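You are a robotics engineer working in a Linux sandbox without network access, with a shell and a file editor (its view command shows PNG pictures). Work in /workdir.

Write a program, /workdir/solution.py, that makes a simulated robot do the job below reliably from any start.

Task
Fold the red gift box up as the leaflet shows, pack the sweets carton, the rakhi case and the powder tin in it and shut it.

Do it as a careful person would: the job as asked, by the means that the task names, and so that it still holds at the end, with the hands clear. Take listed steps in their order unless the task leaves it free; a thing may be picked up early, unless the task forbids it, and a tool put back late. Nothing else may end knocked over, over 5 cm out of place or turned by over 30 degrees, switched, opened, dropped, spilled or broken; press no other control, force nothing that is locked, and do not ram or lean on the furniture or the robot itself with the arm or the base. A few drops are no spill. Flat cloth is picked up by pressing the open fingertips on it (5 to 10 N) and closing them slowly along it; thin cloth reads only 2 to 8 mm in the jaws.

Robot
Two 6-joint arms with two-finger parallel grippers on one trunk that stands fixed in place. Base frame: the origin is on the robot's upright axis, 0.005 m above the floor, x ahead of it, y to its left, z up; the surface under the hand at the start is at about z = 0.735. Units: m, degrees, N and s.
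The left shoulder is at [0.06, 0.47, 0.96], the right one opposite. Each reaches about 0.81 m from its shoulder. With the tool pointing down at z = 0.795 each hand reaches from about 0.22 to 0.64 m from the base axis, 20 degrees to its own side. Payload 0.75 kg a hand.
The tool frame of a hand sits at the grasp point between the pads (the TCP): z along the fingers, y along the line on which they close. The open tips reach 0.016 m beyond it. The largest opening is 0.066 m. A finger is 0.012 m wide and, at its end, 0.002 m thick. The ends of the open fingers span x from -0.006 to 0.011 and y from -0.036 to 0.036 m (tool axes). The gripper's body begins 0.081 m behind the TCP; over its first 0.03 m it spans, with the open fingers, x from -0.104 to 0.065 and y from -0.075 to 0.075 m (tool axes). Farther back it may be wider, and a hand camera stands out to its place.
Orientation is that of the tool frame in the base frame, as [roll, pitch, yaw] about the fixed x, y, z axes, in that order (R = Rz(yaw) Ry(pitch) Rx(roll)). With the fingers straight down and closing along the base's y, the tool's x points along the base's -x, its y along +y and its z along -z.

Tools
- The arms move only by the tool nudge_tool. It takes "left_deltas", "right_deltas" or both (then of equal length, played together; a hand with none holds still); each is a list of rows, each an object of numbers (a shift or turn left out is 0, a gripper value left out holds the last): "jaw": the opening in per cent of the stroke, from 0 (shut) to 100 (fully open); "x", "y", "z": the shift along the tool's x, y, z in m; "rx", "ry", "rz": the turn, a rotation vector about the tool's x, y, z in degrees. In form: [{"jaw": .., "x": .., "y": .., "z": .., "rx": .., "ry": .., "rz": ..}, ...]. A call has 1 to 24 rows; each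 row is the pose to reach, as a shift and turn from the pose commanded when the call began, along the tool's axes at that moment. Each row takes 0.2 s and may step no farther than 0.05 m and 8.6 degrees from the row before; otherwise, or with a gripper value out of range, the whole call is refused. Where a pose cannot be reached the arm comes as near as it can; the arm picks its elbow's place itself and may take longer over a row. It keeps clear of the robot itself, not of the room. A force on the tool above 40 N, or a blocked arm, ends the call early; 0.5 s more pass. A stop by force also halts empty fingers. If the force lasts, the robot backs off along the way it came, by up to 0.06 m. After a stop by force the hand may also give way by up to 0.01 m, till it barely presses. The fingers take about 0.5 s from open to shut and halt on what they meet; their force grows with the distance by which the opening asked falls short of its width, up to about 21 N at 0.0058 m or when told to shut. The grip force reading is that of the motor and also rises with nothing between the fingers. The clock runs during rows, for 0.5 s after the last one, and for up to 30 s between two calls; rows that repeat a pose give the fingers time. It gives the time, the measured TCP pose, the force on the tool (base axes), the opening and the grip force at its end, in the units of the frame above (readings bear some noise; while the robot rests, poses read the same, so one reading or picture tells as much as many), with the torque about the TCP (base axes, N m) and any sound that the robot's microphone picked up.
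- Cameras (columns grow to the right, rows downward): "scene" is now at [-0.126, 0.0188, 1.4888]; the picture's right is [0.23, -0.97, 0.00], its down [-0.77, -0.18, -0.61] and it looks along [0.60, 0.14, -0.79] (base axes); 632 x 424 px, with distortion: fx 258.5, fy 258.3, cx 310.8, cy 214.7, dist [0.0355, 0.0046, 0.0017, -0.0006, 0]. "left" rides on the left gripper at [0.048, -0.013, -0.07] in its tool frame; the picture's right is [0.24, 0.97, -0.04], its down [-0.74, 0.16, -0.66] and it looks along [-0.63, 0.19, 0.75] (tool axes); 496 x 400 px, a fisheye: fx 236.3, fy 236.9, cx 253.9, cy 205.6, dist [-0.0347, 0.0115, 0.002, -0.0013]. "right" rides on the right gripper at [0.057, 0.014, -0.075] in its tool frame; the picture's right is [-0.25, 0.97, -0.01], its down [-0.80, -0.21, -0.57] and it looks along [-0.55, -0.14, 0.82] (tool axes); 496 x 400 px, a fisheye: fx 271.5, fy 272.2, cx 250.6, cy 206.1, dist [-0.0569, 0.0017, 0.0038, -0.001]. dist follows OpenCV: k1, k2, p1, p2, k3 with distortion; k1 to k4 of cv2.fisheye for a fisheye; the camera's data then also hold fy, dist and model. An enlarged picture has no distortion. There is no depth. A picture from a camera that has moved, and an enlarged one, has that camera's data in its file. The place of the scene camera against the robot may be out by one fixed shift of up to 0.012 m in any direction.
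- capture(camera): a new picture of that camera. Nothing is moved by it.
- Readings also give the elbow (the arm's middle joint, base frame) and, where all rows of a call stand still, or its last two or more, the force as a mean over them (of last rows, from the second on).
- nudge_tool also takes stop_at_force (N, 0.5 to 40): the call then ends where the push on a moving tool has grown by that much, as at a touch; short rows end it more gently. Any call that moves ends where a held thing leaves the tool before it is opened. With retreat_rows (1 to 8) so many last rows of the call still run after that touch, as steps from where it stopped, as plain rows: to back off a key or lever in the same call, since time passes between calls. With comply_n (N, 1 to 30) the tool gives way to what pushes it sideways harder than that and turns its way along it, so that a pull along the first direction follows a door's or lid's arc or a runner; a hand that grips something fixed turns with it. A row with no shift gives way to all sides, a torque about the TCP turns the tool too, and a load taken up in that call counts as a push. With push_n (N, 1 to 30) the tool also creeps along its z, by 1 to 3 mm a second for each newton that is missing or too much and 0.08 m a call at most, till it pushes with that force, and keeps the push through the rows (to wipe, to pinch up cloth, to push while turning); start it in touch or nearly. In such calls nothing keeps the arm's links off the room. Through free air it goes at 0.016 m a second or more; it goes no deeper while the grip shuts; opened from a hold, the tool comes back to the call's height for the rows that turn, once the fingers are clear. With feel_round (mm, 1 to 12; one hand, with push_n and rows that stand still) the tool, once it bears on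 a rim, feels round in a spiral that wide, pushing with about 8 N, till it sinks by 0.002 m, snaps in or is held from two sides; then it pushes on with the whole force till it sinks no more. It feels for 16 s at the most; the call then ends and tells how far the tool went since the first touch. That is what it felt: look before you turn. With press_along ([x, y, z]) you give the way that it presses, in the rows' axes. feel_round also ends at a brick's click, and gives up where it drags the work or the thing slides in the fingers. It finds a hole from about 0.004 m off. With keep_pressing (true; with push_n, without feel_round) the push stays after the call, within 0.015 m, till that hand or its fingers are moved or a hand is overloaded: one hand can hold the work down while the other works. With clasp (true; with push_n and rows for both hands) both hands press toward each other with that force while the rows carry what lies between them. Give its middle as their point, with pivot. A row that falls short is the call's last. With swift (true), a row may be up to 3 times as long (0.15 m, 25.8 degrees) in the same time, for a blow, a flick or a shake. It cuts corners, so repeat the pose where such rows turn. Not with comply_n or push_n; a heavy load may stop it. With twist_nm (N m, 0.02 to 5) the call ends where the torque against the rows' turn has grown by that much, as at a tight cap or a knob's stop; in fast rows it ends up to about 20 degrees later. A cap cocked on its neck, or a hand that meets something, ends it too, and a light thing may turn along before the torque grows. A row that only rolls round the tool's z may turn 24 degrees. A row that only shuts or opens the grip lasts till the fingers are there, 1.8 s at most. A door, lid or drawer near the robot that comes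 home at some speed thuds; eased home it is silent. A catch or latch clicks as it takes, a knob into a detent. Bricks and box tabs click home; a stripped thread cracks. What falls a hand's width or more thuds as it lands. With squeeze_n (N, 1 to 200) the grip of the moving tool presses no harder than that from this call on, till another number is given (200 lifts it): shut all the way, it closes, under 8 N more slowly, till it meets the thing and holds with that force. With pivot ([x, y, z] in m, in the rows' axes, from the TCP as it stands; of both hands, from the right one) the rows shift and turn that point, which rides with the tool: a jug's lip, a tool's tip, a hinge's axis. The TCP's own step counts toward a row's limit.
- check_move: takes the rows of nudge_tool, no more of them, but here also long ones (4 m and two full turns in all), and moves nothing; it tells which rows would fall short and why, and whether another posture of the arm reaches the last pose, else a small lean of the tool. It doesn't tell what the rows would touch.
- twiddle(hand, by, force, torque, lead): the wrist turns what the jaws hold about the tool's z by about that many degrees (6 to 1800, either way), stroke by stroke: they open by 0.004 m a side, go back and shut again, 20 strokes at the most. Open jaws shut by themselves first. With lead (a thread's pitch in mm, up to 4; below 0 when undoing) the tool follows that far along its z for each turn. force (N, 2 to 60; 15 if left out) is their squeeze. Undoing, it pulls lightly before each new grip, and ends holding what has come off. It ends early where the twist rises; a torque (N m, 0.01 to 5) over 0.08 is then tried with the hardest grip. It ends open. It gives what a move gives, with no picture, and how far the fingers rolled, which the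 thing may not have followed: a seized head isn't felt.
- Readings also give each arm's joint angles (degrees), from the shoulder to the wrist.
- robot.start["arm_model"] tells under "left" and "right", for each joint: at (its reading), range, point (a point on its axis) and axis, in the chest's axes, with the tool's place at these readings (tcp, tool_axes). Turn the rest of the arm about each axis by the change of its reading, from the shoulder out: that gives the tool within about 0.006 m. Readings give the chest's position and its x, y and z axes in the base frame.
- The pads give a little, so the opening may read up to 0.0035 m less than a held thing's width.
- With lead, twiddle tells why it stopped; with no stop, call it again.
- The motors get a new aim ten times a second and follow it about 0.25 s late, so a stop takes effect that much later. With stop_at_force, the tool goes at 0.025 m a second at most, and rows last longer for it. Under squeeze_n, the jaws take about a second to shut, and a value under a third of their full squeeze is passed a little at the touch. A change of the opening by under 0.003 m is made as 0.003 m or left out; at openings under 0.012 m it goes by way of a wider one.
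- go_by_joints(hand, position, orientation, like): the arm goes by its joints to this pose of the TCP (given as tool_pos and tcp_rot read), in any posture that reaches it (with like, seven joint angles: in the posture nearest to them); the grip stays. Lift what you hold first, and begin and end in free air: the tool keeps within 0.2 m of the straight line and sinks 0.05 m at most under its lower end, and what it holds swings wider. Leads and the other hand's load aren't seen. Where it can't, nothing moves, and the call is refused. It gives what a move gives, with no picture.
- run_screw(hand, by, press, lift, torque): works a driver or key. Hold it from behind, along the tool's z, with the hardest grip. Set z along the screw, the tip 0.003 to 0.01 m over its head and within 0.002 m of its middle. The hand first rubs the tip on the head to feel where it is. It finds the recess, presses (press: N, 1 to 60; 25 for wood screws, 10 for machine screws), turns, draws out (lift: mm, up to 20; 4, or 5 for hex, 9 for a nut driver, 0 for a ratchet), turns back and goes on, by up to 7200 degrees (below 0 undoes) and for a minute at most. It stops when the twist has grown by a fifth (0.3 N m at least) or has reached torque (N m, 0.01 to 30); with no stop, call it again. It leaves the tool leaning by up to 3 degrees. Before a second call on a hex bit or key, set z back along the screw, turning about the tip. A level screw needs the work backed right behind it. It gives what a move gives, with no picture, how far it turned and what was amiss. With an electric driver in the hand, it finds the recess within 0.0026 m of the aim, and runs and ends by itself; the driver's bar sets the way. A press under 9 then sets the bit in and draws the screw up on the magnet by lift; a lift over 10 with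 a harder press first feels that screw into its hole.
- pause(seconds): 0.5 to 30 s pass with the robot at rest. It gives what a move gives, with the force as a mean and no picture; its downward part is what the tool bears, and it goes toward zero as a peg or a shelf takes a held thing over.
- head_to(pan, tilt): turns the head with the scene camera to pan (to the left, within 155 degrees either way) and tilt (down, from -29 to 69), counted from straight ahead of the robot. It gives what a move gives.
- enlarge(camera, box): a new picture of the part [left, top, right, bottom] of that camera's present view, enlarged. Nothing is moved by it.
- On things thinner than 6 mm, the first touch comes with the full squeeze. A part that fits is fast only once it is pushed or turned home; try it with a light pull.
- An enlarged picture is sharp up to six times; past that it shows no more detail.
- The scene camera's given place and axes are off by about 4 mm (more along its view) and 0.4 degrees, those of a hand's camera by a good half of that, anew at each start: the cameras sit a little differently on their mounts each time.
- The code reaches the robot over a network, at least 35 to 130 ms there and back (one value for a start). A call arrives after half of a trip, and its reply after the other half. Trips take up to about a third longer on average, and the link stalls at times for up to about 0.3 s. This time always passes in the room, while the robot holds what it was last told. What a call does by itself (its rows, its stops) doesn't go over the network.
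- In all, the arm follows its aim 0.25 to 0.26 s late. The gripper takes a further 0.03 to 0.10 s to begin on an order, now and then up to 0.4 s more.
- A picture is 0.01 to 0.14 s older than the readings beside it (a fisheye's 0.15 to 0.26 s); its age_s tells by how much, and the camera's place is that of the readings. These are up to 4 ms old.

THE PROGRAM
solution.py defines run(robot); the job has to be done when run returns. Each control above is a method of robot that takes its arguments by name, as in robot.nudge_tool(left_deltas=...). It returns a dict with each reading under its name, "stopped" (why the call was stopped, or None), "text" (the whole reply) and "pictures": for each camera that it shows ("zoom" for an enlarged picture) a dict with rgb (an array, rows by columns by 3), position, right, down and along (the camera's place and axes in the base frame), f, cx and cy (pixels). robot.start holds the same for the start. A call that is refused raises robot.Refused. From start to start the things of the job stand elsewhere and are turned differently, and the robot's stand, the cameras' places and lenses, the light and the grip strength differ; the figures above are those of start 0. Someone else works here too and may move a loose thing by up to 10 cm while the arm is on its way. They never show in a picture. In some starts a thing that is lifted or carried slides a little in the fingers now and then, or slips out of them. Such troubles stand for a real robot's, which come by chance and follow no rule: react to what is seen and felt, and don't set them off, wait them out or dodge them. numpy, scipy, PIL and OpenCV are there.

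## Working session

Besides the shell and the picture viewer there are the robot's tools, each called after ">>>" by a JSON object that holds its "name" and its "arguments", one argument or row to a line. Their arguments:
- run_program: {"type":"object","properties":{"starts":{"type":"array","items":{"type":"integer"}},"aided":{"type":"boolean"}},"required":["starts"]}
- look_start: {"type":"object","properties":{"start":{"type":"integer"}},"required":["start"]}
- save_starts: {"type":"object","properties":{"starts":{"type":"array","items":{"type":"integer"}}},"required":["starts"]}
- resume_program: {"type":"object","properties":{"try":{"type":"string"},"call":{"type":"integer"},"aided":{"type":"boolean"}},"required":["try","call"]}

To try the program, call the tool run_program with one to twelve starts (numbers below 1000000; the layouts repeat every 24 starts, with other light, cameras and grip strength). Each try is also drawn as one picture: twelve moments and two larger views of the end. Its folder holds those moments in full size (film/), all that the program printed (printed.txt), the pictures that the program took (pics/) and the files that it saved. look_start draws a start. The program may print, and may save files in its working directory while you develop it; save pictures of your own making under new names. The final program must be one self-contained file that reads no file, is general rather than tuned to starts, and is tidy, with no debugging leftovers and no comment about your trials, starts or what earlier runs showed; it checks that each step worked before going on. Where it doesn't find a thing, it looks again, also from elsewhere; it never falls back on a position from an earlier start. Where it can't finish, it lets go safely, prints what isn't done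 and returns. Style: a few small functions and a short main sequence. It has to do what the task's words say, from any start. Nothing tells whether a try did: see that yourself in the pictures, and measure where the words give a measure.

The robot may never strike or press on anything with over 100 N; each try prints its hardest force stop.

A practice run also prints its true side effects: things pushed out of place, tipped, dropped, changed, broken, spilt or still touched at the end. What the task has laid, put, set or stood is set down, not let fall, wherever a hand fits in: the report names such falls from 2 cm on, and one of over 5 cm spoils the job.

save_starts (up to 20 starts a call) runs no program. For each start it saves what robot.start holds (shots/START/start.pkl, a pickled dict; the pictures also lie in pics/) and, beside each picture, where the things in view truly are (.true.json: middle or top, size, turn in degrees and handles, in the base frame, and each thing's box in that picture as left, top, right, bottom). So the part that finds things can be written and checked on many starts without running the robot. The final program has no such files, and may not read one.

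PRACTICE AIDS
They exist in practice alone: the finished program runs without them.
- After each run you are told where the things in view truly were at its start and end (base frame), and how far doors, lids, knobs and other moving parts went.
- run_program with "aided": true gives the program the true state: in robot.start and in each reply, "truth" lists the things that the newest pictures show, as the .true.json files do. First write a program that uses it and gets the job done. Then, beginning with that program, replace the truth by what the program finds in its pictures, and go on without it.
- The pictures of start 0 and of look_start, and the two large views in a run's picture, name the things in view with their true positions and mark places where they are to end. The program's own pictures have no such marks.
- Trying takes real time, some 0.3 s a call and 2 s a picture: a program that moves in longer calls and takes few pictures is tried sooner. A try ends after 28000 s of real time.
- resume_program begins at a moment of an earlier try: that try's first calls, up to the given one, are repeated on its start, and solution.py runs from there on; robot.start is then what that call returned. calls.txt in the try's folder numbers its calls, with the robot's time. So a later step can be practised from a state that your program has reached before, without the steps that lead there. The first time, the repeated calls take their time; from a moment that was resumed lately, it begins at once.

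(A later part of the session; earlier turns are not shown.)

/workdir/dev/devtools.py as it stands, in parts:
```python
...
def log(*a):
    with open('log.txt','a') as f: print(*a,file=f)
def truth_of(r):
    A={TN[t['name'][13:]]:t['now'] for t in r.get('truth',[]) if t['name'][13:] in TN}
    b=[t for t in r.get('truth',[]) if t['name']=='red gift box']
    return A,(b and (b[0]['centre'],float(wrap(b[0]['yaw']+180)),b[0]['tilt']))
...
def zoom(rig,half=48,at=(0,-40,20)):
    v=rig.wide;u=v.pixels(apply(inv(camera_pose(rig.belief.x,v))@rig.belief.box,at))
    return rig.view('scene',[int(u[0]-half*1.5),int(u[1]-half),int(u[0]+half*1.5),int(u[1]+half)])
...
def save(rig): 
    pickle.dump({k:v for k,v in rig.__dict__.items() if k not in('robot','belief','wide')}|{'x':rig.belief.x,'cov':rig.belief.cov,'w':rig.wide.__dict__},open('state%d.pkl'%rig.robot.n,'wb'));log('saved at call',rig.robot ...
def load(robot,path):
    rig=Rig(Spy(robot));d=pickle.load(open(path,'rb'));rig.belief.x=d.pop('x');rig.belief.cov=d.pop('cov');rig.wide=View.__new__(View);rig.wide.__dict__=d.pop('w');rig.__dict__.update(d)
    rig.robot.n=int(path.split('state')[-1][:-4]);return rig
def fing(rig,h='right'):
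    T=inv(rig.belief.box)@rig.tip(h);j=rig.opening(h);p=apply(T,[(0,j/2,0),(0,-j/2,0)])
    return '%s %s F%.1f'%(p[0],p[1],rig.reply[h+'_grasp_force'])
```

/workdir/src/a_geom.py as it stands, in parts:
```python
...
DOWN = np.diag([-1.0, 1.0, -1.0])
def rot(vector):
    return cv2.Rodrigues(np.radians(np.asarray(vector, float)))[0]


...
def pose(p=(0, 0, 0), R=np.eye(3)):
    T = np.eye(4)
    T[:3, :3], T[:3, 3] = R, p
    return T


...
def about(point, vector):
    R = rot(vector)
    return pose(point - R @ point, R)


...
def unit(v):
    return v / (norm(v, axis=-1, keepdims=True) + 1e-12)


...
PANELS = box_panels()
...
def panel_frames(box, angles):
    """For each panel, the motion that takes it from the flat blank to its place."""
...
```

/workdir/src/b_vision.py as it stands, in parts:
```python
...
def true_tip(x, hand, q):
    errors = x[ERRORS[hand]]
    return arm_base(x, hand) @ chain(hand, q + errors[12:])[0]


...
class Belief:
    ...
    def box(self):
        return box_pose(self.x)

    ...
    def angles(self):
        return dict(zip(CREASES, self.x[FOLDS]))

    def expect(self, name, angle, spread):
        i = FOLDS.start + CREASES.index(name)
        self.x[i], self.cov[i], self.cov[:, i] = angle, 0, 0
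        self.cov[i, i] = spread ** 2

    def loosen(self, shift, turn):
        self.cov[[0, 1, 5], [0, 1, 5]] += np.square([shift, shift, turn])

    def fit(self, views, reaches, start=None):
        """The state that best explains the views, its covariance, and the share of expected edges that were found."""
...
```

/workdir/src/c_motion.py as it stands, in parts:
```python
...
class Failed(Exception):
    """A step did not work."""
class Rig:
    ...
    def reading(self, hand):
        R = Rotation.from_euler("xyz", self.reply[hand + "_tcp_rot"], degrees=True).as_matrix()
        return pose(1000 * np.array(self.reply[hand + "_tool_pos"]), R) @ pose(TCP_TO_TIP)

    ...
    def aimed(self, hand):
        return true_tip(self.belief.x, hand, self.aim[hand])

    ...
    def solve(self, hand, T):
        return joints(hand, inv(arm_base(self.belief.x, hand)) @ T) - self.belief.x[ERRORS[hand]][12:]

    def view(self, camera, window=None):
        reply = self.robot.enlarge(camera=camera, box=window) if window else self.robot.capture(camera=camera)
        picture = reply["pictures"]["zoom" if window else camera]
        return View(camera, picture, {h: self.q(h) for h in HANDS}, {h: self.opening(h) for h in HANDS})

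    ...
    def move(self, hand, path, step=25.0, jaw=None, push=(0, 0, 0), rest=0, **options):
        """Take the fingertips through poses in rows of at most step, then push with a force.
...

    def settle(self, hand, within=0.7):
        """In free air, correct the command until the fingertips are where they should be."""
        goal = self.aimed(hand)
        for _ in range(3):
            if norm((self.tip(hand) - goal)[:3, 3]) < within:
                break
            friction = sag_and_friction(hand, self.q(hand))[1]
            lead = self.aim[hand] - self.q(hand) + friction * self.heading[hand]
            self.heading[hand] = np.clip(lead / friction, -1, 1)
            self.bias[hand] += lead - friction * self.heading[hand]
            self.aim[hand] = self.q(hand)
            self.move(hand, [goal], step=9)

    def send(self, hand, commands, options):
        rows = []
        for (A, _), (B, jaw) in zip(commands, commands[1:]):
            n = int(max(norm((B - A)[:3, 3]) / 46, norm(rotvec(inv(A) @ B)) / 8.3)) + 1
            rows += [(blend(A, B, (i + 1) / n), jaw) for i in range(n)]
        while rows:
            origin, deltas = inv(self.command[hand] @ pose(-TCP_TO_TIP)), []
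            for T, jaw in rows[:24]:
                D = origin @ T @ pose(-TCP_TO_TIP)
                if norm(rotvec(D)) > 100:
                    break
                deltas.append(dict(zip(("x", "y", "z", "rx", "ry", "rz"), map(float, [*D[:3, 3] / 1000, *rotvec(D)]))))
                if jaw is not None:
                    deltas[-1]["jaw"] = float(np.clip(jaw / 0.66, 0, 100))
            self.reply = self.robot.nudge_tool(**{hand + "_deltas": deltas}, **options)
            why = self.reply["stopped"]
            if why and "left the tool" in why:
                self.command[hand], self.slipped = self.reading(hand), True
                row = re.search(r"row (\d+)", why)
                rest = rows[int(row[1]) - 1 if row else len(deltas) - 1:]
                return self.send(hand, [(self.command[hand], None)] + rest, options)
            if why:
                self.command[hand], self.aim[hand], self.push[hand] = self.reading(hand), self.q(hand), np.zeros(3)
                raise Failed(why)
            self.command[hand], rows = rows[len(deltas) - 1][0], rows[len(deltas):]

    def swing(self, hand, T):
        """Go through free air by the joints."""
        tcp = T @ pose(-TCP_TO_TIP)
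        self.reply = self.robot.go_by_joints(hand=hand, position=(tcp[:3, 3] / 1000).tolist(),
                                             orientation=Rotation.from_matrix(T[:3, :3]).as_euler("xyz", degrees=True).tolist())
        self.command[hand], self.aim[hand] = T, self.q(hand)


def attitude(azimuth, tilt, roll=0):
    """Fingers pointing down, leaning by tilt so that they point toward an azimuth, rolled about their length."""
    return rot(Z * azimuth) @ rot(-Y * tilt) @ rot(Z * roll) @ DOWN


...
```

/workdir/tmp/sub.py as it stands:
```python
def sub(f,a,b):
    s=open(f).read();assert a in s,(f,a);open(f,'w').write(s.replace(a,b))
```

>>> {"name": "resume_program", "arguments": {
  "try": "015_start0",
  "call": 84,
  "aided": true
}}

```text
start 0: the program ran to its end; ended at 244 s after 51 calls; force stops 0; side effects: gift inner is still touched; picture: runs/017_start0/film.png
truly, at the start (base frame, m): red gift box middle [0.392, -0.141, 0.736], turned -170.0 degrees; sweets carton middle [0.325, 0.17, 0.755], turned 86.0 degrees; red gift box inside top [0.392, -0.143, 0.737], turned -170.0 degrees; rakhi case middle [0.399, 0.114, 0.754], turned 105.0 degrees; powder tin middle [0.504, 0.105, 0.755], turned 9.0 degrees; small project board middle [0.41, 0.135, 0.741], turned 84.0 degrees; red gift box back wall middle [0.41, -0.241, 0.736], turned to 0.0 degrees (shut 90.0, open 0.0); red gift box inner wall middle [0.364, 0.013, 0.736], turned to -0.0 degrees (shut 90.0, open 0.0); red gift box lid middle [0.427, -0.336, 0.736], turned to -0.0 degrees (shut 90.0, open 0.0); red gift box wall top middle [0.369, -0.014, 0.736], turned to -0.1 degrees (shut 90.0, open 0.0); red gift box left back ear middle [0.524, -0.219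, 0.736], turned to 0.0 degrees (shut 90.0, open 0.0); red gift box right back ear middle [0.295, -0.26, 0.736], turned to 0.0 degrees (shut 90.0, open 0.0); red gift box front wall middle [0.374, -0.042, 0.736], turned to 0.0 degrees (shut 90.0, open 0.0); red gift box left side middle [0.507, -0.121, 0.736], turned to 0.1 degrees (shut 90.0, open 0.0); red gift box left lid wing middle [0.533, -0.321, 0.736], turned to 0.0 degrees (shut 90.0, open 0.0); red gift box right side middle [0.277, -0.162, 0.736], turned to -0.0 degrees (shut 90.0, open 0.0)
truly, at the end (base frame, m): red gift box middle [0.4, -0.135, 0.736], turned -170.0 degrees; sweets carton middle [0.327, 0.172, 0.755], turned 88.0 degrees; red gift box inside top [0.4, -0.137, 0.737], turned -170.0 degrees; rakhi case middle [0.403, 0.119, 0.754], turned 107.0 degrees; powder tin middle [0.509, 0.113, 0.755], turned 11.0 degrees; red gift box inner wall middle [0.371, 0.019, 0.736], turned to 0.3 degrees (shut 90.0, open 0.0); red gift box wall top middle [0.376, -0.008, 0.736], turned to -0.2 degrees (shut 90.0, open 0.0); red gift box right side middle [0.307, -0.152, 0.762], turned to 82.4 degrees (shut 90.0, open 0.0); red gift box front wall middle [0.382, -0.036, 0.736], turned to -0.0 degrees (shut 90.0, open 0.0); red gift box right back ear middle [0.322, -0.251, 0.761], turned to -6.5 degrees (shut 90.0, open 0.0); red gift box right front ear middle [0.285, -0.053, 0.761], turned to -6.5 degrees (shut 90.0, open 0.0); red gift box left front ear middle [0.496, -0.015, 0.736], turned to 0.0 degrees (shut 90.0, open 0.0); red gift box back wall middle [0.418, -0.234, 0.736], turned to 0.0 degrees (shut 90.0, open 0.0); small project board middle [0.413, 0.14, 0.741], turned 86.0 degrees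; red gift box left side middle [0.515, -0.114, 0.736], turned to 0.0 degrees (shut 90.0, open 0.0); red gift box right lid wing middle [0.33, -0.353, 0.736], turned to 0.0 degrees (shut 90.0, open 0.0)
truly, parts that move: red gift box back wall turns from 90 (shut) to 0 (open) degrees: 0 at the start, -0.2 to 0 on the way, 0 at the end; red gift box inner wall turns from 90 (shut) to 0 (open) degrees: -0 at the start, -0 to 0.3 on the way, 0.3 at the end; red gift box lid turns from 90 (shut) to 0 (open) degrees: -0 at the start, -0 to -0 on the way, -0 at the end; red gift box wall top turns from 90 (shut) to 0 (open) degrees: -0.1 at the start, -0.2 to -0 on the way, -0.2 at the end; red gift box left back ear turns from 90 (shut) to 0 (open) degrees: 0 at the start, 0 to 0.1 on the way, 0.1 at the end; red gift box right back ear turns from 90 (shut) to 0 (open) degrees: 0 at the start, -12.1 to 0 on the way, -6.5 at the end; red gift box front wall turns from 90 (shut) to 0 (open) degrees: 0 at the start, -0.1 to 0 on the way, -0 at the end; red gift box left side turns from 90 (shut) to 0 (open) degrees: 0.1 at the start, 0 to 0.1 on the way, 0 at the end
```

```bash
cd /workdir && cat $(ls -d runs/*|tail -1)/log.txt
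```

```text
0.9469026548672567 [ 395.4 -141.4  736.1    0.     0.    10.1    0.     0.     0.     0.     0.     0.     0.     0.     0.     0.    29.7    0.     0.     0. ]
saved at call 88
90 ('peak', 0) 56.5 ([0.399, -0.136, 0.736], 10.0, 0) [-54.1   0.1  38.5] [-120.2    0.2   38.4] F0.6 135.1
92    set 31.5 ([0.399, -0.136, 0.736], 10.0, 0) [-72.7  -2.4  15. ] [-138.5   -1.9   14.8] F0.0 137.0
94 ('peak', 0) 77.3 ([0.399, -0.136, 0.736], 10.0, 0) [-37.    1.3  44. ] [-103.1    1.3   44.2] F0.5 140.3
96    set 37.2 ([0.399, -0.136, 0.736], 10.0, 0) [-72.1  -2.1  16.9] [-137.9   -1.9   16.7] F0.0 142.2
98 ('peak', 0) 87.6 ([0.399, -0.136, 0.736], 10.0, 0) [-27.8   0.6  44. ] [-93.9   0.4  44.2] F0.4 145.4
100    set 42.5 ([0.399, -0.136, 0.736], 10.0, 0) [-69.1  -1.2  21.4] [-134.9   -0.7   21.4] F0.2 147.2
102 ('peak', 0) 88.1 ([0.399, -0.136, 0.736], 10.0, 0) [-27.4   0.6  44.4] [-93.5   0.4  44.5] F0.2 150.5
104    set 45.0 ([0.399, -0.136, 0.736], 10.0, 0) [-69.2  -2.2  21.4] [-135.    -1.9   21.4] F0.1 152.3
107 ('peak', 20) 87.2 ([0.399, -0.136, 0.736], 10.0, 0) [-28.1   0.7  45.2] [-94.2   0.6  45.4] F0.8 176.2
109    set 49.9 ([0.399, -0.136, 0.736], 10.0, 0) [-68.8  -2.   21.7] [-134.6   -1.6   21.5] F0.0 178.0
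111 ('peak', 0) 102.5 ([0.399, -0.136, 0.736], 10.0, 0) [-16.1  -0.1  43.8] [-82.2   0.1  43.7] F0.2 181.3
113    set 53.5 ([0.399, -0.136, 0.736], 10.0, 0) [-65.3  -2.   26.3] [-131.1   -1.7   26.2] F0.0 183.2
115 ('peak', 0) 118.1 ([0.399, -0.136, 0.736], 10.0, 0) [-4.7  0.  39.7] [-70.8  -0.1  39.6] F0.0 186.4
117    set 59.3 ([0.399, -0.136, 0.736], 10.0, 0) [-60.9  -3.   32.1] [-126.7   -2.4   32. ] F0.0 188.8
119 ('peak', 0) 131.5 ([0.399, -0.136, 0.736], 10.0, 0) [ 3.5 -0.2 33.4] [-62.6   0.1  33.5] F0.4 191.9
121    set 66.8 ([0.399, -0.136, 0.736], 10.0, 0) [-55.2  -2.4  36.5] [-121.    -2.1   36.6] F0.2 194.8
123 ('peak', 0) 133.1 ([0.399, -0.136, 0.736], 10.0, 0) [ 4.5  0.  32.8] [-61.6  -0.   32.5] F0.0 197.8
125    set 70.7 ([0.399, -0.136, 0.736], 10.0, 0) [-55.   -1.4  36.6] [-120.8   -0.8   36.5] F0.0 200.7
127 ('peak', 0) 144.1 ([0.399, -0.136, 0.736], 10.0, 0) [10.4  1.1 26.1] [-55.7   0.7  26.2] F0.7 204.1
129    set 76.7 ([0.4, -0.136, 0.736], 10.0, 0) [-48.6  -1.1  40.5] [-114.4   -0.5   40.4] F0.1 206.9
131 ('peak', 0) 152.1 ([0.4, -0.135, 0.736], 10.0, 0) [15.   0.9 21.5] [-51.1  -0.3  21.6] F0.0 210.4
133    set 82.4 ([0.4, -0.135, 0.736], 10.0, 0) [-43.   -1.9  42.8] [-108.8   -1.3   42.8] F0.0 213.3
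135 later 82.4 ([0.4, -0.135, 0.736], 10.0, 0) [-43.3  -2.   42.7] [-109.1   -1.5   42.7] F0.0 243.9
saved at call 135
```

```bash
cd /workdir && cat > dev/e3.py <<'E'
def run(robot):
    rig=load(robot,'/workdir/runs/017_start0/state88.pkl');h='right'
    R=attitude(0,0,-90)
    def at(a,j,x=-82,z=1.5): return rig.belief.box@about(np.array([x,0,z]),Y*a)@pose([x-j/2,0,z],R)
    def t(tag,pic='hand'): rig.view(h);A,b=truth_of(rig.robot.last);log(rig.robot.n,tag,A['near side'],A.get('near front ear'),rig.reply['time_s'])
    def arc(th,r=52,dz=-8): return at(0,66,-91-r*np.cos(np.radians(th))+66,.75+r*np.sin(np.radians(th))+dz)
    s=31
    for th,w in((110,0),(110,2),(110,4),(110,8),(110,30),(137,0),(137,2),(137,4),(137,8),(137,30),(145,20)):
        rig.move(h,[arc(a) if a<=90 else arc(a,44,0) for a in np.linspace(s,th,6)],step=25)
        if w: rig.reply=rig.robot.pause(seconds=w)
        t(('peak',w));s=max(25,th*.5-12)
        rig.move(h,[arc(a) if a<=90 else arc(a,44,0) for a in np.linspace(th,s,6)],step=25);t('   set')
    rig.reply=rig.robot.pause(seconds=30);t('later');save(rig)
E
./mk dev/e3.py
```

```text
(no output)
```

>>> {"name": "resume_program", "arguments": {
  "try": "017_start0",
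  "call": 88,
  "aided": true
}}

```text
start 0: the program ran to its end; ended at 317 s after 55 calls; force stops 0; side effects: gift inner is still touched; picture: runs/018_start0/film.png
truly, at the start (base frame, m): red gift box middle [0.392, -0.141, 0.736], turned -170.0 degrees; sweets carton middle [0.325, 0.17, 0.755], turned 86.0 degrees; red gift box inside top [0.392, -0.143, 0.737], turned -170.0 degrees; rakhi case middle [0.399, 0.114, 0.754], turned 105.0 degrees; powder tin middle [0.504, 0.105, 0.755], turned 9.0 degrees; small project board middle [0.41, 0.135, 0.741], turned 84.0 degrees; red gift box back wall middle [0.41, -0.241, 0.736], turned to 0.0 degrees (shut 90.0, open 0.0); red gift box inner wall middle [0.364, 0.013, 0.736], turned to -0.0 degrees (shut 90.0, open 0.0); red gift box lid middle [0.427, -0.336, 0.736], turned to -0.0 degrees (shut 90.0, open 0.0); red gift box wall top middle [0.369, -0.014, 0.736], turned to -0.1 degrees (shut 90.0, open 0.0); red gift box left back ear middle [0.524, -0.219, 0.736], turned to 0.0 degrees (shut 90.0, open 0.0); red gift box right back ear middle [0.295, -0.26, 0.736], turned to 0.0 degrees (shut 90.0, open 0.0); red gift box front wall middle [0.374, -0.042, 0.736], turned to 0.0 degrees (shut 90.0, open 0.0); red gift box left side middle [0.507, -0.121, 0.736], turned to 0.1 degrees (shut 90.0, open 0.0); red gift box left lid wing middle [0.533, -0.321, 0.736], turned to 0.0 degrees (shut 90.0, open 0.0); red gift box right side middle [0.277, -0.162, 0.736], turned to -0.0 degrees (shut 90.0, open 0.0)
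truly, at the end (base frame, m): red gift box middle [0.4, -0.135, 0.736], turned -170.0 degrees; sweets carton middle [0.327, 0.172, 0.755], turned 88.0 degrees; red gift box inside top [0.4, -0.137, 0.737], turned -170.0 degrees; rakhi case middle [0.403, 0.119, 0.754], turned 107.0 degrees; powder tin middle [0.509, 0.113, 0.755], turned 11.0 degrees; red gift box inner wall middle [0.371, 0.019, 0.736], turned to 0.3 degrees (shut 90.0, open 0.0); red gift box wall top middle [0.377, -0.009, 0.736], turned to -0.2 degrees (shut 90.0, open 0.0); red gift box right side middle [0.308, -0.152, 0.762], turned to 84.8 degrees (shut 90.0, open 0.0); red gift box front wall middle [0.382, -0.036, 0.736], turned to -0.0 degrees (shut 90.0, open 0.0); red gift box right back ear middle [0.326, -0.251, 0.761], turned to -0.9 degrees (shut 90.0, open 0.0); red gift box right front ear middle [0.289, -0.053, 0.762], turned to -0.9 degrees (shut 90.0, open 0.0); red gift box left front ear middle [0.496, -0.015, 0.736], turned to 0.0 degrees (shut 90.0, open 0.0); small project board middle [0.413, 0.14, 0.741], turned 86.0 degrees; red gift box back wall middle [0.418, -0.235, 0.736], turned to -0.0 degrees (shut 90.0, open 0.0); red gift box left side middle [0.515, -0.114, 0.736], turned to 0.0 degrees (shut 90.0, open 0.0); red gift box right lid wing middle [0.33, -0.353, 0.736], turned to 0.0 degrees (shut 90.0, open 0.0)
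truly, parts that move: red gift box back wall turns from 90 (shut) to 0 (open) degrees: 0 at the start, -0.1 to 0 on the way, -0 at the end; red gift box inner wall turns from 90 (shut) to 0 (open) degrees: -0 at the start, -0 to 0.3 on the way, 0.3 at the end; red gift box lid turns from 90 (shut) to 0 (open) degrees: -0 at the start, -0 to -0 on the way, -0 at the end; red gift box wall top turns from 90 (shut) to 0 (open) degrees: -0.1 at the start, -0.2 to -0 on the way, -0.2 at the end; red gift box left back ear turns from 90 (shut) to 0 (open) degrees: 0 at the start, 0 to 0.1 on the way, 0.1 at the end; red gift box right back ear turns from 90 (shut) to 0 (open) degrees: 0 at the start, -5.5 to 0 on the way, -0.9 at the end; red gift box front wall turns from 90 (shut) to 0 (open) degrees: 0 at the start, -0.2 to 0 on the way, -0 at the end; red gift box left side turns from 90 (shut) to 0 (open) degrees: 0.1 at the start, 0 to 0.1 on the way, 0 at the end
```

```bash
cd /workdir && cat $(ls -d runs/*|tail -1)/log.txt
```

```text
90 ('peak', 0) 105.8 -0.0 134.1
92    set 52.3 -0.0 136.0
95 ('peak', 2) 108.9 -0.0 140.4
97    set 60.3 -0.0 142.3
100 ('peak', 4) 109.6 -0.0 148.7
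102    set 63.6 -0.0 150.6
105 ('peak', 8) 109.8 -0.0 161.0
107    set 64.3 -0.0 162.8
110 ('peak', 30) 108.8 -0.0 195.2
112    set 64.3 -0.0 197.1
114 ('peak', 0) 136.0 -0.0 198.9
116    set 70.3 -0.0 200.8
119 ('peak', 2) 135.5 -0.0 205.2
121    set 77.1 -0.0 207.0
124 ('peak', 4) 136.1 -0.0 213.4
126    set 80.3 -0.0 215.3
129 ('peak', 8) 136.5 -0.0 225.7
131    set 81.2 -0.0 227.6
134 ('peak', 30) 135.1 -0.0 260.0
136    set 81.2 -0.0 261.8
139 ('peak', 20) 142.1 -5.3 284.3
141    set 84.8 -0.9 286.1
143 later 84.8 -0.9 316.8
saved at call 143
```

```bash
cd /workdir
cat > dev/e3.py <<'E'
def run(robot):
    rig=load(robot,'/workdir/runs/014_start0/state52.pkl');h='right'
    R=attitude(0,0,-90)
    def at(a,j,x=-82,z=1.5): return rig.belief.box@about(np.array([x,0,z]),Y*a)@pose([x-j/2,0,z],R)
    def t(tag,pic='hand'): rig.view(h);A,b=truth_of(rig.robot.last);log(rig.robot.n,tag,A['near side'],b,fing(rig),rig.reply['time_s'])
    def arc(th,r=52,dz=-10): return at(0,66,-91-r*np.cos(np.radians(th))+66,.75+r*np.sin(np.radians(th))+dz)
    s=17
    for th in(30,45,60,75,90,105,120,140):
        rig.move(h,[arc(a) if a<=90 else arc(a,42,0) for a in np.linspace(s,th,3)],step=8)
        t(('peak',th));s=th
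    rig.reply=rig.robot.pause(seconds=8)
    rig.move(h,[arc(90,70),arc(100,70)],step=25);t('set')
    for x in(-115,-130,-138):
        rig.move(h,[at(0,66,-70,70),at(0,66,-70,40),at(0,66,x,np.sqrt(48**2-(x+91)**2))],step=15);rig.reply=rig.robot.pause(seconds=10);t('back')
        rig.move(h,[at(0,66,-70,40),at(0,66,-70,70)],step=25);t('set')
E
./mk dev/e3.py
```

```text
(no output)
```

>>> {"name": "resume_program", "arguments": {
  "try": "014_start0",
  "call": 52,
  "aided": true
}}

```text
start 0: the program ran to its end; ended at 148 s after 34 calls; force stops 0; side effects: none; picture: runs/019_start0/film.png
truly, at the start (base frame, m): red gift box middle [0.392, -0.141, 0.736], turned -170.0 degrees; sweets carton middle [0.325, 0.17, 0.755], turned 86.0 degrees; red gift box inside top [0.392, -0.143, 0.737], turned -170.0 degrees; rakhi case middle [0.399, 0.114, 0.754], turned 105.0 degrees; powder tin middle [0.504, 0.105, 0.755], turned 9.0 degrees; small project board middle [0.41, 0.135, 0.741], turned 84.0 degrees; red gift box back wall middle [0.41, -0.241, 0.736], turned to 0.0 degrees (shut 90.0, open 0.0); red gift box inner wall middle [0.364, 0.013, 0.736], turned to -0.0 degrees (shut 90.0, open 0.0); red gift box lid middle [0.427, -0.336, 0.736], turned to -0.0 degrees (shut 90.0, open 0.0); red gift box wall top middle [0.369, -0.014, 0.736], turned to -0.1 degrees (shut 90.0, open 0.0); red gift box left back ear middle [0.524, -0.219, 0.736], turned to 0.0 degrees (shut 90.0, open 0.0); red gift box right back ear middle [0.295, -0.26, 0.736], turned to 0.0 degrees (shut 90.0, open 0.0); red gift box front wall middle [0.374, -0.042, 0.736], turned to 0.0 degrees (shut 90.0, open 0.0); red gift box left side middle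 [0.507, -0.121, 0.736], turned to 0.1 degrees (shut 90.0, open 0.0); red gift box left lid wing middle [0.533, -0.321, 0.736], turned to 0.0 degrees (shut 90.0, open 0.0); red gift box right side middle [0.277, -0.162, 0.736], turned to -0.0 degrees (shut 90.0, open 0.0)
truly, at the end (base frame, m): red gift box middle [0.4, -0.141, 0.736], turned -168.0 degrees; sweets carton middle [0.325, 0.171, 0.755], turned 86.0 degrees; red gift box inside top [0.4, -0.143, 0.737], turned -168.0 degrees; rakhi case middle [0.4, 0.115, 0.754], turned 106.0 degrees; powder tin middle [0.506, 0.107, 0.755], turned 10.0 degrees; red gift box right side middle [0.287, -0.166, 0.744], turned to 18.0 degrees (shut 90.0, open 0.0); red gift box right front ear middle [0.266, -0.066, 0.744], turned to -0.0 degrees (shut 90.0, open 0.0); red gift box right back ear middle [0.308, -0.263, 0.744], turned to 0.0 degrees (shut 90.0, open 0.0); red gift box front wall middle [0.379, -0.043, 0.736], turned to -0.0 degrees (shut 90.0, open 0.0); red gift box back wall middle [0.421, -0.24, 0.736], turned to 0.0 degrees (shut 90.0, open 0.0); red gift box wall top middle [0.373, -0.015, 0.736], turned to -0.0 degrees (shut 90.0, open 0.0); red gift box inner wall middle [0.367, 0.012, 0.736], turned to 0.0 degrees (shut 90.0, open 0.0); red gift box right lid wing middle [0.337, -0.361, 0.736], turned to 0.0 degrees (shut 90.0, open 0.0); red gift box left side middle [0.514, -0.117, 0.736], turned to 0.1 degrees (shut 90.0, open 0.0); red gift box lid middle [0.441, -0.335, 0.736], turned to -0.0 degrees (shut 90.0, open 0.0); red gift box left front ear middle [0.493, -0.018, 0.736], turned to 0.0 degrees (shut 90.0, open 0.0)
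truly, parts that move: red gift box back wall turns from 90 (shut) to 0 (open) degrees: 0 at the start, 0 to 0 on the way, 0 at the end; red gift box inner wall turns from 90 (shut) to 0 (open) degrees: -0 at the start, -0 to -0 on the way, 0 at the end; red gift box lid turns from 90 (shut) to 0 (open) degrees: -0 at the start, -0 to -0 on the way, -0 at the end; red gift box wall top turns from 90 (shut) to 0 (open) degrees: -0.1 at the start, -0.1 to -0 on the way, -0 at the end; red gift box left back ear turns from 90 (shut) to 0 (open) degrees: 0 at the start, 0 to 0 on the way, 0 at the end; red gift box right back ear turns from 90 (shut) to 0 (open) degrees: 0 at the start, 0 to 0 on the way, 0 at the end; red gift box front wall turns from 90 (shut) to 0 (open) degrees: 0 at the start, 0 to 0 on the way, -0 at the end; red gift box left side turns from 90 (shut) to 0 (open) degrees: 0.1 at the start, 0.1 to 0.1 on the way, 0.1 at the end
```

```bash
cd /workdir && cat $(ls -d runs/*|tail -1)/log.txt
```

```text
54 ('peak', 30) 21.4 ([0.397, -0.141, 0.736], 11.0, 0) [-70.2  -1.1  16.5] [-136.    -1.1   16.4] F0.3 85.2
56 ('peak', 45) 18.0 ([0.4, -0.141, 0.736], 12.0, 0) [-60.5  -1.   29. ] [-126.3   -0.6   28.7] F0.1 86.4
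58 ('peak', 60) 18.0 ([0.4, -0.141, 0.736], 12.0, 0) [-50.7  -1.1  37. ] [-116.5   -0.7   36.6] F0.0 87.7
60 ('peak', 75) 18.0 ([0.4, -0.141, 0.736], 12.0, 0) [-38.2  -2.3  42.2] [-104.    -2.    41.8] F0.0 89.1
62 ('peak', 90) 18.0 ([0.4, -0.141, 0.736], 12.0, 0) [-24.4  -0.9  43.9] [-90.2  -0.6  43.6] F0.0 90.4
64 ('peak', 105) 18.0 ([0.4, -0.141, 0.736], 12.0, 0) [-13.4  -1.9  43.1] [-79.2  -1.4  42.8] F0.1 91.6
66 ('peak', 120) 18.0 ([0.4, -0.141, 0.736], 12.0, 0) [-4.1 -0.8 38.6] [-69.9  -0.5  38.4] F0.1 92.8
68 ('peak', 140) 18.0 ([0.4, -0.141, 0.736], 12.0, 0) [ 8.7 -0.8 28.7] [-57.1  -0.3  28.5] F0.1 94.2
71 set 18.0 ([0.4, -0.141, 0.736], 12.0, 0) [-13.5  -1.2  61.6] [-79.3  -0.6  61.1] F0.0 104.1
74 back 18.0 ([0.4, -0.141, 0.736], 12.0, 0) [-114.7   -1.6   41.6] [-180.4   -1.2   41.6] F0.0 117.3
76 set 18.0 ([0.4, -0.141, 0.736], 12.0, 0) [-67.4  -0.1  71.8] [-133.2    0.2   71.3] F0.0 118.8
  !! 77 right hand out of reach, approached as far as the arm can: row 8 (row 8: the arm would meet the robot's body; short by 0.009 m and 0.0 degrees)
79 back 18.0 ([0.4, -0.141, 0.736], 12.0, 0) [-120.6   -1.4   30.5] [-186.4   -1.1   30.3] F0.2 131.6
81 set 18.0 ([0.4, -0.141, 0.736], 12.0, 0) [-60.    0.2  73. ] [-125.8    0.8   72.9] F0.0 133.3
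  !! 82 right hand out of reach, approached as far as the arm can: row 8 (row 8: the arm would meet the robot's body; short by 0.013 m and 0.0 degrees)
84 back 18.0 ([0.4, -0.141, 0.736], 12.0, 0) [-120.7   -1.5   16.2] [-186.5   -1.1   16. ] F0.1 146.1
86 set 18.0 ([0.4, -0.141, 0.736], 12.0, 0) [-49.    0.   79.2] [-114.8    0.4   78.4] F0.1 147.7
```

```bash
cd /workdir && python3 - <<'E'
import pickle,json
s=pickle.load(open('shots/0/start.pkl','rb'))
m=s['arm_model']['right']
print({k:(v if k!='joints' else [j['range'] for j in v]) for k,v in m.items()} if isinstance(m,dict) else m)
for i in range(12):
    T=json.load(open('shots/%d/pics/000_scene.true.json'%i))['things']
    print(i,[(t['name'][:6],t['centre'][:2],t['size'][:2],t['yaw']) for t in T if 'gift' not in t['name'] and t['name'][:2] not in('ra','po')])
E
```

```text
{'at': [34.37, 13.21, 0.0, 80.54, -0.02, 87.12, 34.1], 'range': [[-175.0, 175.0], [-104.0, 70.0], [0.0, 0.0], [2.0, 178.0], [-175.0, 175.0], [-105.0, 126.0], [-175.0, 175.0]], 'point': [[0.06, -0.47, -0.0481], [0.06, -0.47, 0.0], [0.06, -0.47, 0.0], [0.1644, -0.3986, 0.2785], [0.3292, -0.2859, 0.2654], [0.4115, -0.2296, 0.2588], [0.4102, -0.2305, 0.1541]], 'axis': [[0.0, 0.0, 1.0], [-0.5645, 0.8254, 0.0], [0.0, 0.0, 0.0], [-0.5645, 0.8254, 0.0], [0.8237, 0.5633, -0.0654], [-0.5645, 0.8254, -0.0003], [-0.0124, -0.0088, -0.9999]], 'slides': [False, False, False, False, False, False, False], 'tcp': [0.4091, -0.2314, 0.0591], 'tool_axes': [[-0.9999, -0.0038, 0.0116], [-0.0039, 1.0, -0.0088], [-0.0116, -0.0088, -0.9999]]}
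0 [('sweets', [0.325, 0.17], [0.114, 0.054], 86.0), ('small ', [0.41, 0.135], [0.162, 0.267], 84.0)]
1 [('sweets', [0.368, 0.365], [0.109, 0.051], -173.0), ('small ', [0.366, 0.289], [0.142, 0.276], 6.0)]
2 [('sweets', [0.426, 0.279], [0.11, 0.052], 176.0), ('small ', [0.445, 0.197], [0.156, 0.271], 24.0)]
3 [('sweets', [0.387, 0.113], [0.114, 0.054], -72.0), ('small ', [0.485, 0.121], [0.141, 0.279], 96.0)]
4 [('sweets', [0.493, 0.121], [0.113, 0.053], -141.0), ('small ', [0.399, 0.146], [0.151, 0.301], -105.0)]
5 [('sweets', [0.316, 0.284], [0.107, 0.051], 86.0), ('small ', [0.418, 0.271], [0.141, 0.279], 81.0)]
6 [('sweets', [0.593, 0.073], [0.117, 0.055], 70.0), ('small ', [0.512, 0.127], [0.143, 0.278], -116.0)]
7 [('sweets', [0.41, 0.031], [0.104, 0.049], -66.0)]
8 [('sweets', [0.522, 0.153], [0.105, 0.05], 173.0), ('small ', [0.491, 0.072], [0.148, 0.274], -25.0)]
9 [('sweets', [0.528, 0.078], [0.102, 0.048], 127.0), ('small ', [0.48, 0.007], [0.154, 0.271], -25.0)]
10 [('sweets', [0.375, 0.169], [0.109, 0.051], 19.0), ('small ', [0.372, 0.255], [0.154, 0.279], 173.0)]
11 [('sweets', [0.429, 0.033], [0.113, 0.054], 103.0), ('small ', [0.518, 0.046], [0.146, 0.261], 102.0)]
```

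```bash
cd /workdir && cat >> dev/devtools.py <<'E'
def crease_frame(rig,name):
    parent,c=PANELS[name];x=unit(c[1]-c[0])
    return panel_frames(rig.belief.box,rig.belief.angles)[parent]@pose((c[0]+c[1])/2,np.array([x,np.cross(Z,x),Z]).T)
def astride(C,y,z,j,tilt=0,flip=0,x=0):
    return C@pose([x,y,z],rot(X*tilt))@pose([0,j/2,0],rot(Z*180*flip)@DOWN)
def flip_for(rig,h,C): return int(np.argmin([abs(rig.solve(h,astride(C,0,0,60,0,f))[5]) for f in(0,1)]))
def sync(rig,tag,*cams):
    A={};b=None;V=[]
    for c in cams:
        V.append(zoom(rig,60,(0,-40,50)) if c=='scene' else rig.view(c));a,bb=truth_of(rig.robot.last);A.update(a);b=bb or b
    bel=rig.belief
    for k,v in A.items(): bel.expect(k,v,3)
    if b: bel.x[:2]=np.array(b[0][:2])*1000+[-4.3,-3];bel.x[5]=b[1]
    bel.loosen(3,1);bel.x,bel.cov,s=bel.fit(V,(15,8,4,3,2))
    log(rig.robot.n,tag,'share %.2f'%s,{k:(v,round(float(bel.angles[k]))) for k,v in A.items() if abs(v)>1.5},b,bel.x[[0,1,5]])
def tr(rig,tag,cam,*names):
    zoom(rig,60,(0,-40,50)) if cam=='scene' else rig.view(cam)
    A,b=truth_of(rig.robot.last);log(rig.robot.n,tag,{k:v for k,v in A.items() if any(n in k for n in names)},b)
def dwell(rig,s): rig.reply=rig.robot.pause(seconds=s)
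def edge_lift(rig,h,C,w,f,top=36,x=0):
    P=(0,0,-15);at=lambda a,j,z=.75:astride(C,w-59,z,j,a,f,x)
    rig.move(h,[at(0,66,110),at(-1.3,66,12)],jaw=66,step=30)
    rig.move(h,[at(-1.3,66,6)],step=5);rig.settle(h)
    rig.move(h,[at(-1.3,66)],step=3,push=P);log(fing(rig,h))
    rig.move(h,[at(-1.3,59)],step=3,push=P,jaw=50,squeeze_n=4,rest=5);log(fing(rig,h))
    rig.move(h,[at(top/2,58),at(top,57)],step=3,push=P);log(fing(rig,h));dwell(rig,4);log(fing(rig,h))
    rig.move(h,[at(top,66)],step=3,jaw=66,rest=1,push=P)
    rig.move(h,[at(top/2,66),at(2,66)],step=6,push=P)
def push_over(rig,h,C,w,f,s,e,t=8):
    def arc(a):
        r,dz=(w,-12) if a<=90 else (w-9,0)
        return astride(C,r*np.cos(np.radians(a))-66,r*np.sin(np.radians(a))+dz,66,0,f)
    rig.move(h,[arc(a) for a in np.linspace(s,e,10)],step=15,jaw=66);dwell(rig,t)
    rig.move(h,[astride(C,-66-20,w+15,66,0,f)],step=25)
E
cat > dev/e3.py <<'E'
def run(robot):
    rig=load(robot,'/workdir/runs/018_start0/state143.pkl');h='right'
    rig.move(h,[pose([0,0,60])@rig.aimed(h)]);sync(rig,'start',h,'scene')
    C=crease_frame(rig,'far side');f=flip_for(rig,h,C)
    edge_lift(rig,h,C,52,f,x=-20);tr(rig,'lifted',h,'side')
    push_over(rig,h,C,52,f,20,145);sync(rig,'far',h,'scene');save(rig)
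    for side,s in(('near',-1),('far',1)):
        B=rig.belief.box;R=attitude(35,20,0)
        p=lambda a,z:B@pose([s*(94-36*np.sin(np.radians(a))),72.3+36*np.cos(np.radians(a)),z],R)
        rig.move(h,[p(-30,90),p(-30,40)],jaw=0,squeeze_n=200)
        rig.move(h,[p(a,40) for a in np.linspace(-10,135,9)],step=15);dwell(rig,6);tr(rig,'held',h,side)
        rig.move(h,[p(110,45),p(100,90)]);sync(rig,side,h,'scene');save(rig)
E
./mk dev/e3.py
```

```text
(no output)
```

>>> {"name": "resume_program", "arguments": {
  "try": "018_start0",
  "call": 143,
  "aided": true
}}

```text
start 0: the program ran to its end; ended at 371 s after 38 calls; force stops 0; side effects: gift inner is still touched; picture: runs/020_start0/film.png
truly, at the start (base frame, m): red gift box middle [0.392, -0.141, 0.736], turned -170.0 degrees; sweets carton middle [0.325, 0.17, 0.755], turned 86.0 degrees; red gift box inside top [0.392, -0.143, 0.737], turned -170.0 degrees; rakhi case middle [0.399, 0.114, 0.754], turned 105.0 degrees; powder tin middle [0.504, 0.105, 0.755], turned 9.0 degrees; small project board middle [0.41, 0.135, 0.741], turned 84.0 degrees; red gift box back wall middle [0.41, -0.241, 0.736], turned to 0.0 degrees (shut 90.0, open 0.0); red gift box inner wall middle [0.364, 0.013, 0.736], turned to -0.0 degrees (shut 90.0, open 0.0); red gift box lid middle [0.427, -0.336, 0.736], turned to -0.0 degrees (shut 90.0, open 0.0); red gift box wall top middle [0.369, -0.014, 0.736], turned to -0.1 degrees (shut 90.0, open 0.0); red gift box left back ear middle [0.524, -0.219, 0.736], turned to 0.0 degrees (shut 90.0, open 0.0); red gift box right back ear middle [0.295, -0.26, 0.736], turned to 0.0 degrees (shut 90.0, open 0.0); red gift box front wall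 middle [0.374, -0.042, 0.736], turned to 0.0 degrees (shut 90.0, open 0.0); red gift box left side middle [0.507, -0.121, 0.736], turned to 0.1 degrees (shut 90.0, open 0.0); red gift box left lid wing middle [0.533, -0.321, 0.736], turned to 0.0 degrees (shut 90.0, open 0.0); red gift box right side middle [0.277, -0.162, 0.736], turned to -0.0 degrees (shut 90.0, open 0.0)
truly, at the end (base frame, m): red gift box middle [0.4, -0.135, 0.736], turned -170.0 degrees; sweets carton middle [0.327, 0.172, 0.755], turned 88.0 degrees; red gift box inside top [0.4, -0.137, 0.737], turned -170.0 degrees; rakhi case middle [0.403, 0.119, 0.754], turned 107.0 degrees; powder tin middle [0.509, 0.113, 0.755], turned 11.0 degrees; red gift box inner wall middle [0.371, 0.019, 0.736], turned to 0.3 degrees (shut 90.0, open 0.0); red gift box wall top middle [0.377, -0.009, 0.736], turned to -0.2 degrees (shut 90.0, open 0.0); red gift box front wall middle [0.382, -0.036, 0.736], turned to -0.0 degrees (shut 90.0, open 0.0); red gift box right front ear middle [0.289, -0.053, 0.762], turned to -0.9 degrees (shut 90.0, open 0.0); red gift box left front ear middle [0.496, -0.015, 0.736], turned to 0.0 degrees (shut 90.0, open 0.0); small project board middle [0.413, 0.14, 0.741], turned 86.0 degrees; red gift box right back ear middle [0.326, -0.251, 0.761], turned to -0.8 degrees (shut 90.0, open 0.0); red gift box right side middle [0.308, -0.152, 0.762], turned to 84.7 degrees (shut 90.0, open 0.0); red gift box left side middle [0.515, -0.114, 0.736], turned to 0.0 degrees (shut 90.0, open 0.0); red gift box right lid wing middle [0.33, -0.353, 0.736], turned to 0.0 degrees (shut 90.0, open 0.0); red gift box back wall middle [0.418, -0.235, 0.736], turned to -0.0 degrees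 (shut 90.0, open 0.0)
truly, parts that move: red gift box back wall turns from 90 (shut) to 0 (open) degrees: 0 at the start, -0.1 to 0 on the way, -0 at the end; red gift box inner wall turns from 90 (shut) to 0 (open) degrees: -0 at the start, -0 to 0.3 on the way, 0.3 at the end; red gift box lid turns from 90 (shut) to 0 (open) degrees: -0 at the start, -0 to -0 on the way, -0 at the end; red gift box wall top turns from 90 (shut) to 0 (open) degrees: -0.1 at the start, -0.2 to -0 on the way, -0.2 at the end; red gift box left back ear turns from 90 (shut) to 0 (open) degrees: 0 at the start, 0 to 0.1 on the way, 0 at the end; red gift box right back ear turns from 90 (shut) to 0 (open) degrees: 0 at the start, -5.5 to 0 on the way, -0.8 at the end; red gift box front wall turns from 90 (shut) to 0 (open) degrees: 0 at the start, -0.2 to 0 on the way, -0 at the end; red gift box left side turns from 90 (shut) to 0 (open) degrees: 0.1 at the start, 0 to 0.1 on the way, 0 at the end
```

```bash
cd /workdir && cat $(ls -d runs/*|tail -1)/log.txt
```

```text
146 start share 0.76 {'near side': (84.8, 87)} ([0.4, -0.135, 0.736], 10.0, 0) [ 394.2 -136.7   10.3]
  !! 147 right hand out of reach, approached as far as the arm can: row 8 (row 8: joint 6 at its end (1 is at the shoulder); short by 0.005 m and 5.0 degrees)
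  !! 148 right hand out of reach, approached as far as the arm can: row 1 (row 1: joint 6 at its end (1 is at the shoulder); short by 0.007 m and 6.0 degrees)
  !! 150 right hand out of reach, approached as far as the arm can: row 1 (row 1: joint 6 at its end (1 is at the shoulder); short by 0.008 m and 5.0 degrees)
  !! 151 right hand out of reach, approached as far as the arm can: row 1 (row 1: joint 6 at its end (1 is at the shoulder); short by 0.005 m and 5.0 degrees)
  !! 152 right hand out of reach, approached as far as the arm can: row 1 (row 1: joint 6 at its end (1 is at the shoulder); short by 0.008 m and 5.0 degrees)
  !! 153 right hand out of reach, approached as far as the arm can: row 1 (row 1: joint 6 at its end (1 is at the shoulder); short by 0.007 m and 5.0 degrees)
  !! 154 right hand out of reach, approached as far as the arm can: row 1 (row 1: joint 6 at its end (1 is at the shoulder); short by 0.006 m and 5.0 degrees)
  !! 155 right hand out of reach, approached as far as the arm can: row 1 (row 1: joint 6 at its end (1 is at the shoulder); short by 0.008 m and 4.0 degrees)
[ 13.7 -36.6  79.7] [-24.2  17.2  81.3] F0.1
[-14.2 -28.8  69.9] [-43.3  12.7  72.5] F0.0
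  !! 158 right hand out of reach, approached as far as the arm can: row 1 (row 1: joint 6 at its end (1 is at the shoulder); short by 0.033 m and 2.0 degrees)
[-22.9 -25.1  66.2] [-52.1  16.3  69.4] F0.0
[-23.1 -25.3  65.8] [-52.3  16.2  69. ] F0.1
  !! 161 right hand out of reach, approached as far as the arm can: row 3 (row 3: joint 6 at its end (1 is at the shoulder); short by 0.013 m and 7.0 degrees)
162 lifted {'near side': 84.7, 'far side': 0.0} ([0.4, -0.135, 0.736], 10.0, 0)
  !! 163 right hand out of reach, approached as far as the arm can: row 2 (row 2: joint 6 at its end (1 is at the shoulder); short by 0.014 m and 1.0 degrees)
167 far share 0.80 {'near side': (84.7, 85)} ([0.4, -0.135, 0.736], 10.0, 0) [ 394.4 -137.    10.3]
saved at call 167
  !! 168 right hand out of reach, approached as far as the arm can: row 1 (row 1: joint 6 at its end (1 is at the shoulder); short by 0.028 m and 5.0 degrees)
  !! 169 right hand out of reach, approached as far as the arm can: row 2 (row 2: joint 6 at its end (1 is at the shoulder); short by 0.011 m and 1.0 degrees)
171 held {'near front ear': -0.9, 'near side': 84.7, 'near back ear': -0.8} ([0.4, -0.135, 0.736], 10.0, 0)
174 near share 0.69 {'near side': (84.7, 84)} ([0.4, -0.135, 0.736], 10.0, 0) [ 394.6 -139.7   10.2]
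saved at call 174
  !! 175 right hand out of reach, approached as far as the arm can: row 2 (row 2: joint 6 at its end (1 is at the shoulder); short by 0.024 m and 1.0 degrees)
178 held {'far front ear': 0.0, 'far side': 0.0} ([0.4, -0.135, 0.736], 10.0, 0)
181 far share 0.82 {'near side': (84.7, 85)} ([0.4, -0.135, 0.736], 10.0, 0) [ 394.  -137.2   10.2]
saved at call 181
```

```bash
cd /workdir && python3 - <<'E'
import sys;sys.path.insert(0,'tmp')
from sub import sub
f='src/c_motion.py'
sub(f,'''    def settle(''','''    def travel(self, hand, T, **options):
        """Go through free air in a straight line, turning the way that the joints allow."""
        start, q = self.aimed(hand), self.solve(hand, T)
        shares = np.linspace(0, 1, int(abs(q - self.aim[hand]).max() / 30) + 2)[1:]
        turns = [true_tip(self.belief.x, hand, self.aim[hand] + t * (q - self.aim[hand]))[:3, :3] for t in shares]
        self.move(hand, [pose((start + t * (T - start))[:3, 3], R) for t, R in zip(shares, turns)], step=40, **options)

    def settle(''')
sub(f,'''            self.command[hand], rows = rows[len(deltas) - 1][0]''','''            if "out of reach" in self.reply["text"]:
                self.swing(hand, self.reading(hand))
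                raise Failed(f"the {hand} arm fell short")
            self.command[hand], rows = rows[len(deltas) - 1][0]''')
sub('dev/devtools.py','rig.move(h,[at(0,66,110),at(-1.3,66,12)],jaw=66,step=30)','rig.travel(h,at(0,66,80),jaw=66);rig.move(h,[at(-1.3,66,12)],step=30)')
sub('dev/e3.py','rig.move(h,[p(-30,90),p(-30,40)],jaw=0,squeeze_n=200)','rig.travel(h,p(-30,80));rig.move(h,[p(-30,40)],jaw=0,squeeze_n=200)')
E
./mk dev/e3.py
```

```text
(no output)
```

>>> {"name": "resume_program", "arguments": {
  "try": "018_start0",
  "call": 143,
  "aided": true
}}

```text
start 0: the program ran to its end; ended at 385 s after 38 calls; force stops 0; side effects: gift inner is still touched; picture: runs/021_start0/film.png
truly, at the start (base frame, m): red gift box middle [0.392, -0.141, 0.736], turned -170.0 degrees; sweets carton middle [0.325, 0.17, 0.755], turned 86.0 degrees; red gift box inside top [0.392, -0.143, 0.737], turned -170.0 degrees; rakhi case middle [0.399, 0.114, 0.754], turned 105.0 degrees; powder tin middle [0.504, 0.105, 0.755], turned 9.0 degrees; small project board middle [0.41, 0.135, 0.741], turned 84.0 degrees; red gift box back wall middle [0.41, -0.241, 0.736], turned to 0.0 degrees (shut 90.0, open 0.0); red gift box inner wall middle [0.364, 0.013, 0.736], turned to -0.0 degrees (shut 90.0, open 0.0); red gift box lid middle [0.427, -0.336, 0.736], turned to -0.0 degrees (shut 90.0, open 0.0); red gift box wall top middle [0.369, -0.014, 0.736], turned to -0.1 degrees (shut 90.0, open 0.0); red gift box left back ear middle [0.524, -0.219, 0.736], turned to 0.0 degrees (shut 90.0, open 0.0); red gift box right back ear middle [0.295, -0.26, 0.736], turned to 0.0 degrees (shut 90.0, open 0.0); red gift box front wall middle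 [0.374, -0.042, 0.736], turned to 0.0 degrees (shut 90.0, open 0.0); red gift box left side middle [0.507, -0.121, 0.736], turned to 0.1 degrees (shut 90.0, open 0.0); red gift box left lid wing middle [0.533, -0.321, 0.736], turned to 0.0 degrees (shut 90.0, open 0.0); red gift box right side middle [0.277, -0.162, 0.736], turned to -0.0 degrees (shut 90.0, open 0.0)
truly, at the end (base frame, m): red gift box middle [0.399, -0.136, 0.736], turned -170.0 degrees; sweets carton middle [0.327, 0.172, 0.755], turned 88.0 degrees; red gift box inside top [0.399, -0.137, 0.737], turned -170.0 degrees; rakhi case middle [0.403, 0.119, 0.754], turned 107.0 degrees; powder tin middle [0.508, 0.113, 0.755], turned 11.0 degrees; red gift box inner wall middle [0.371, 0.019, 0.736], turned to 0.3 degrees (shut 90.0, open 0.0); red gift box wall top middle [0.376, -0.009, 0.736], turned to -0.2 degrees (shut 90.0, open 0.0); red gift box front wall middle [0.381, -0.037, 0.736], turned to 0.0 degrees (shut 90.0, open 0.0); red gift box right front ear middle [0.289, -0.052, 0.762], turned to 0.6 degrees (shut 90.0, open 0.0); red gift box left front ear middle [0.496, -0.015, 0.739], turned to 0.0 degrees (shut 90.0, open 0.0); small project board middle [0.413, 0.14, 0.741], turned 86.0 degrees; red gift box left side middle [0.514, -0.115, 0.739], turned to 6.0 degrees (shut 90.0, open 0.0); red gift box right side middle [0.307, -0.152, 0.762], turned to 84.7 degrees (shut 90.0, open 0.0); red gift box left back ear middle [0.531, -0.214, 0.739], turned to 1.0 degrees (shut 90.0, open 0.0); red gift box back wall middle [0.417, -0.235, 0.736], turned to -0.0 degrees (shut 90.0, open 0.0); red gift box right back ear middle [0.324, -0.251, 0.761], turned to -1.3 degrees (shut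 90.0, open 0.0)
truly, parts that move: red gift box back wall turns from 90 (shut) to 0 (open) degrees: 0 at the start, 0 to 0 on the way, -0 at the end; red gift box inner wall turns from 90 (shut) to 0 (open) degrees: -0 at the start, -0 to 0.3 on the way, 0.3 at the end; red gift box lid turns from 90 (shut) to 0 (open) degrees: -0 at the start, -0 to -0 on the way, -0 at the end; red gift box wall top turns from 90 (shut) to 0 (open) degrees: -0.1 at the start, -0.3 to -0.1 on the way, -0.2 at the end; red gift box left back ear turns from 90 (shut) to 0 (open) degrees: 0 at the start, 0 to 1 on the way, 1 at the end; red gift box right back ear turns from 90 (shut) to 0 (open) degrees: 0 at the start, -1.3 to 0 on the way, -1.3 at the end; red gift box front wall turns from 90 (shut) to 0 (open) degrees: 0 at the start, 0 to 0 on the way, 0 at the end; red gift box left side turns from 90 (shut) to 0 (open) degrees: 0.1 at the start, 0 to 6 on the way, 6 at the end
```

```bash
cd /workdir && cat $(ls -d runs/*|tail -1)/log.txt
```

```text
146 start share 0.76 {'near side': (84.8, 87)} ([0.4, -0.135, 0.736], 10.0, 0) [ 394.1 -136.5   10.3]
[82.5 18.1  1. ] [148.5  18.1  -0.7] F0.3
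[82.4 18.1  1. ] [144.   18.1  -0.3] F4.5
[88.1 14.9  2.7] [128.1  10.5  31.2] F0.1
[88.2 13.9  2.3] [128.1   9.8  30.9] F0.0
160 lifted {'far side': 3.4, 'near side': 84.7} ([0.4, -0.135, 0.736], 10.0, 0)
165 far share 0.84 {'far side': (6.0, 7), 'near side': (84.7, 84)} ([0.399, -0.136, 0.736], 10.0, 0) [ 393.6 -137.1   10.1]
saved at call 165
170 held {'near side': 121.4, 'near front ear': 0.6, 'near back ear': -1.3} ([0.399, -0.136, 0.736], 10.0, 0)
173 near share 0.91 {'near side': (84.8, 85), 'far side': (6.0, 9)} ([0.399, -0.136, 0.736], 10.0, 0) [ 393.6 -136.8   10.1]
saved at call 173
178 held {'far side': 6.0, 'far front ear': 0.0, 'far back ear': 1.0} ([0.399, -0.136, 0.736], 10.0, 0)
181 far share 0.93 {'far side': (6.0, 10), 'near side': (84.7, 84)} ([0.399, -0.136, 0.736], 10.0, 0) [ 393.5 -137.2   10.1]
saved at call 181
```

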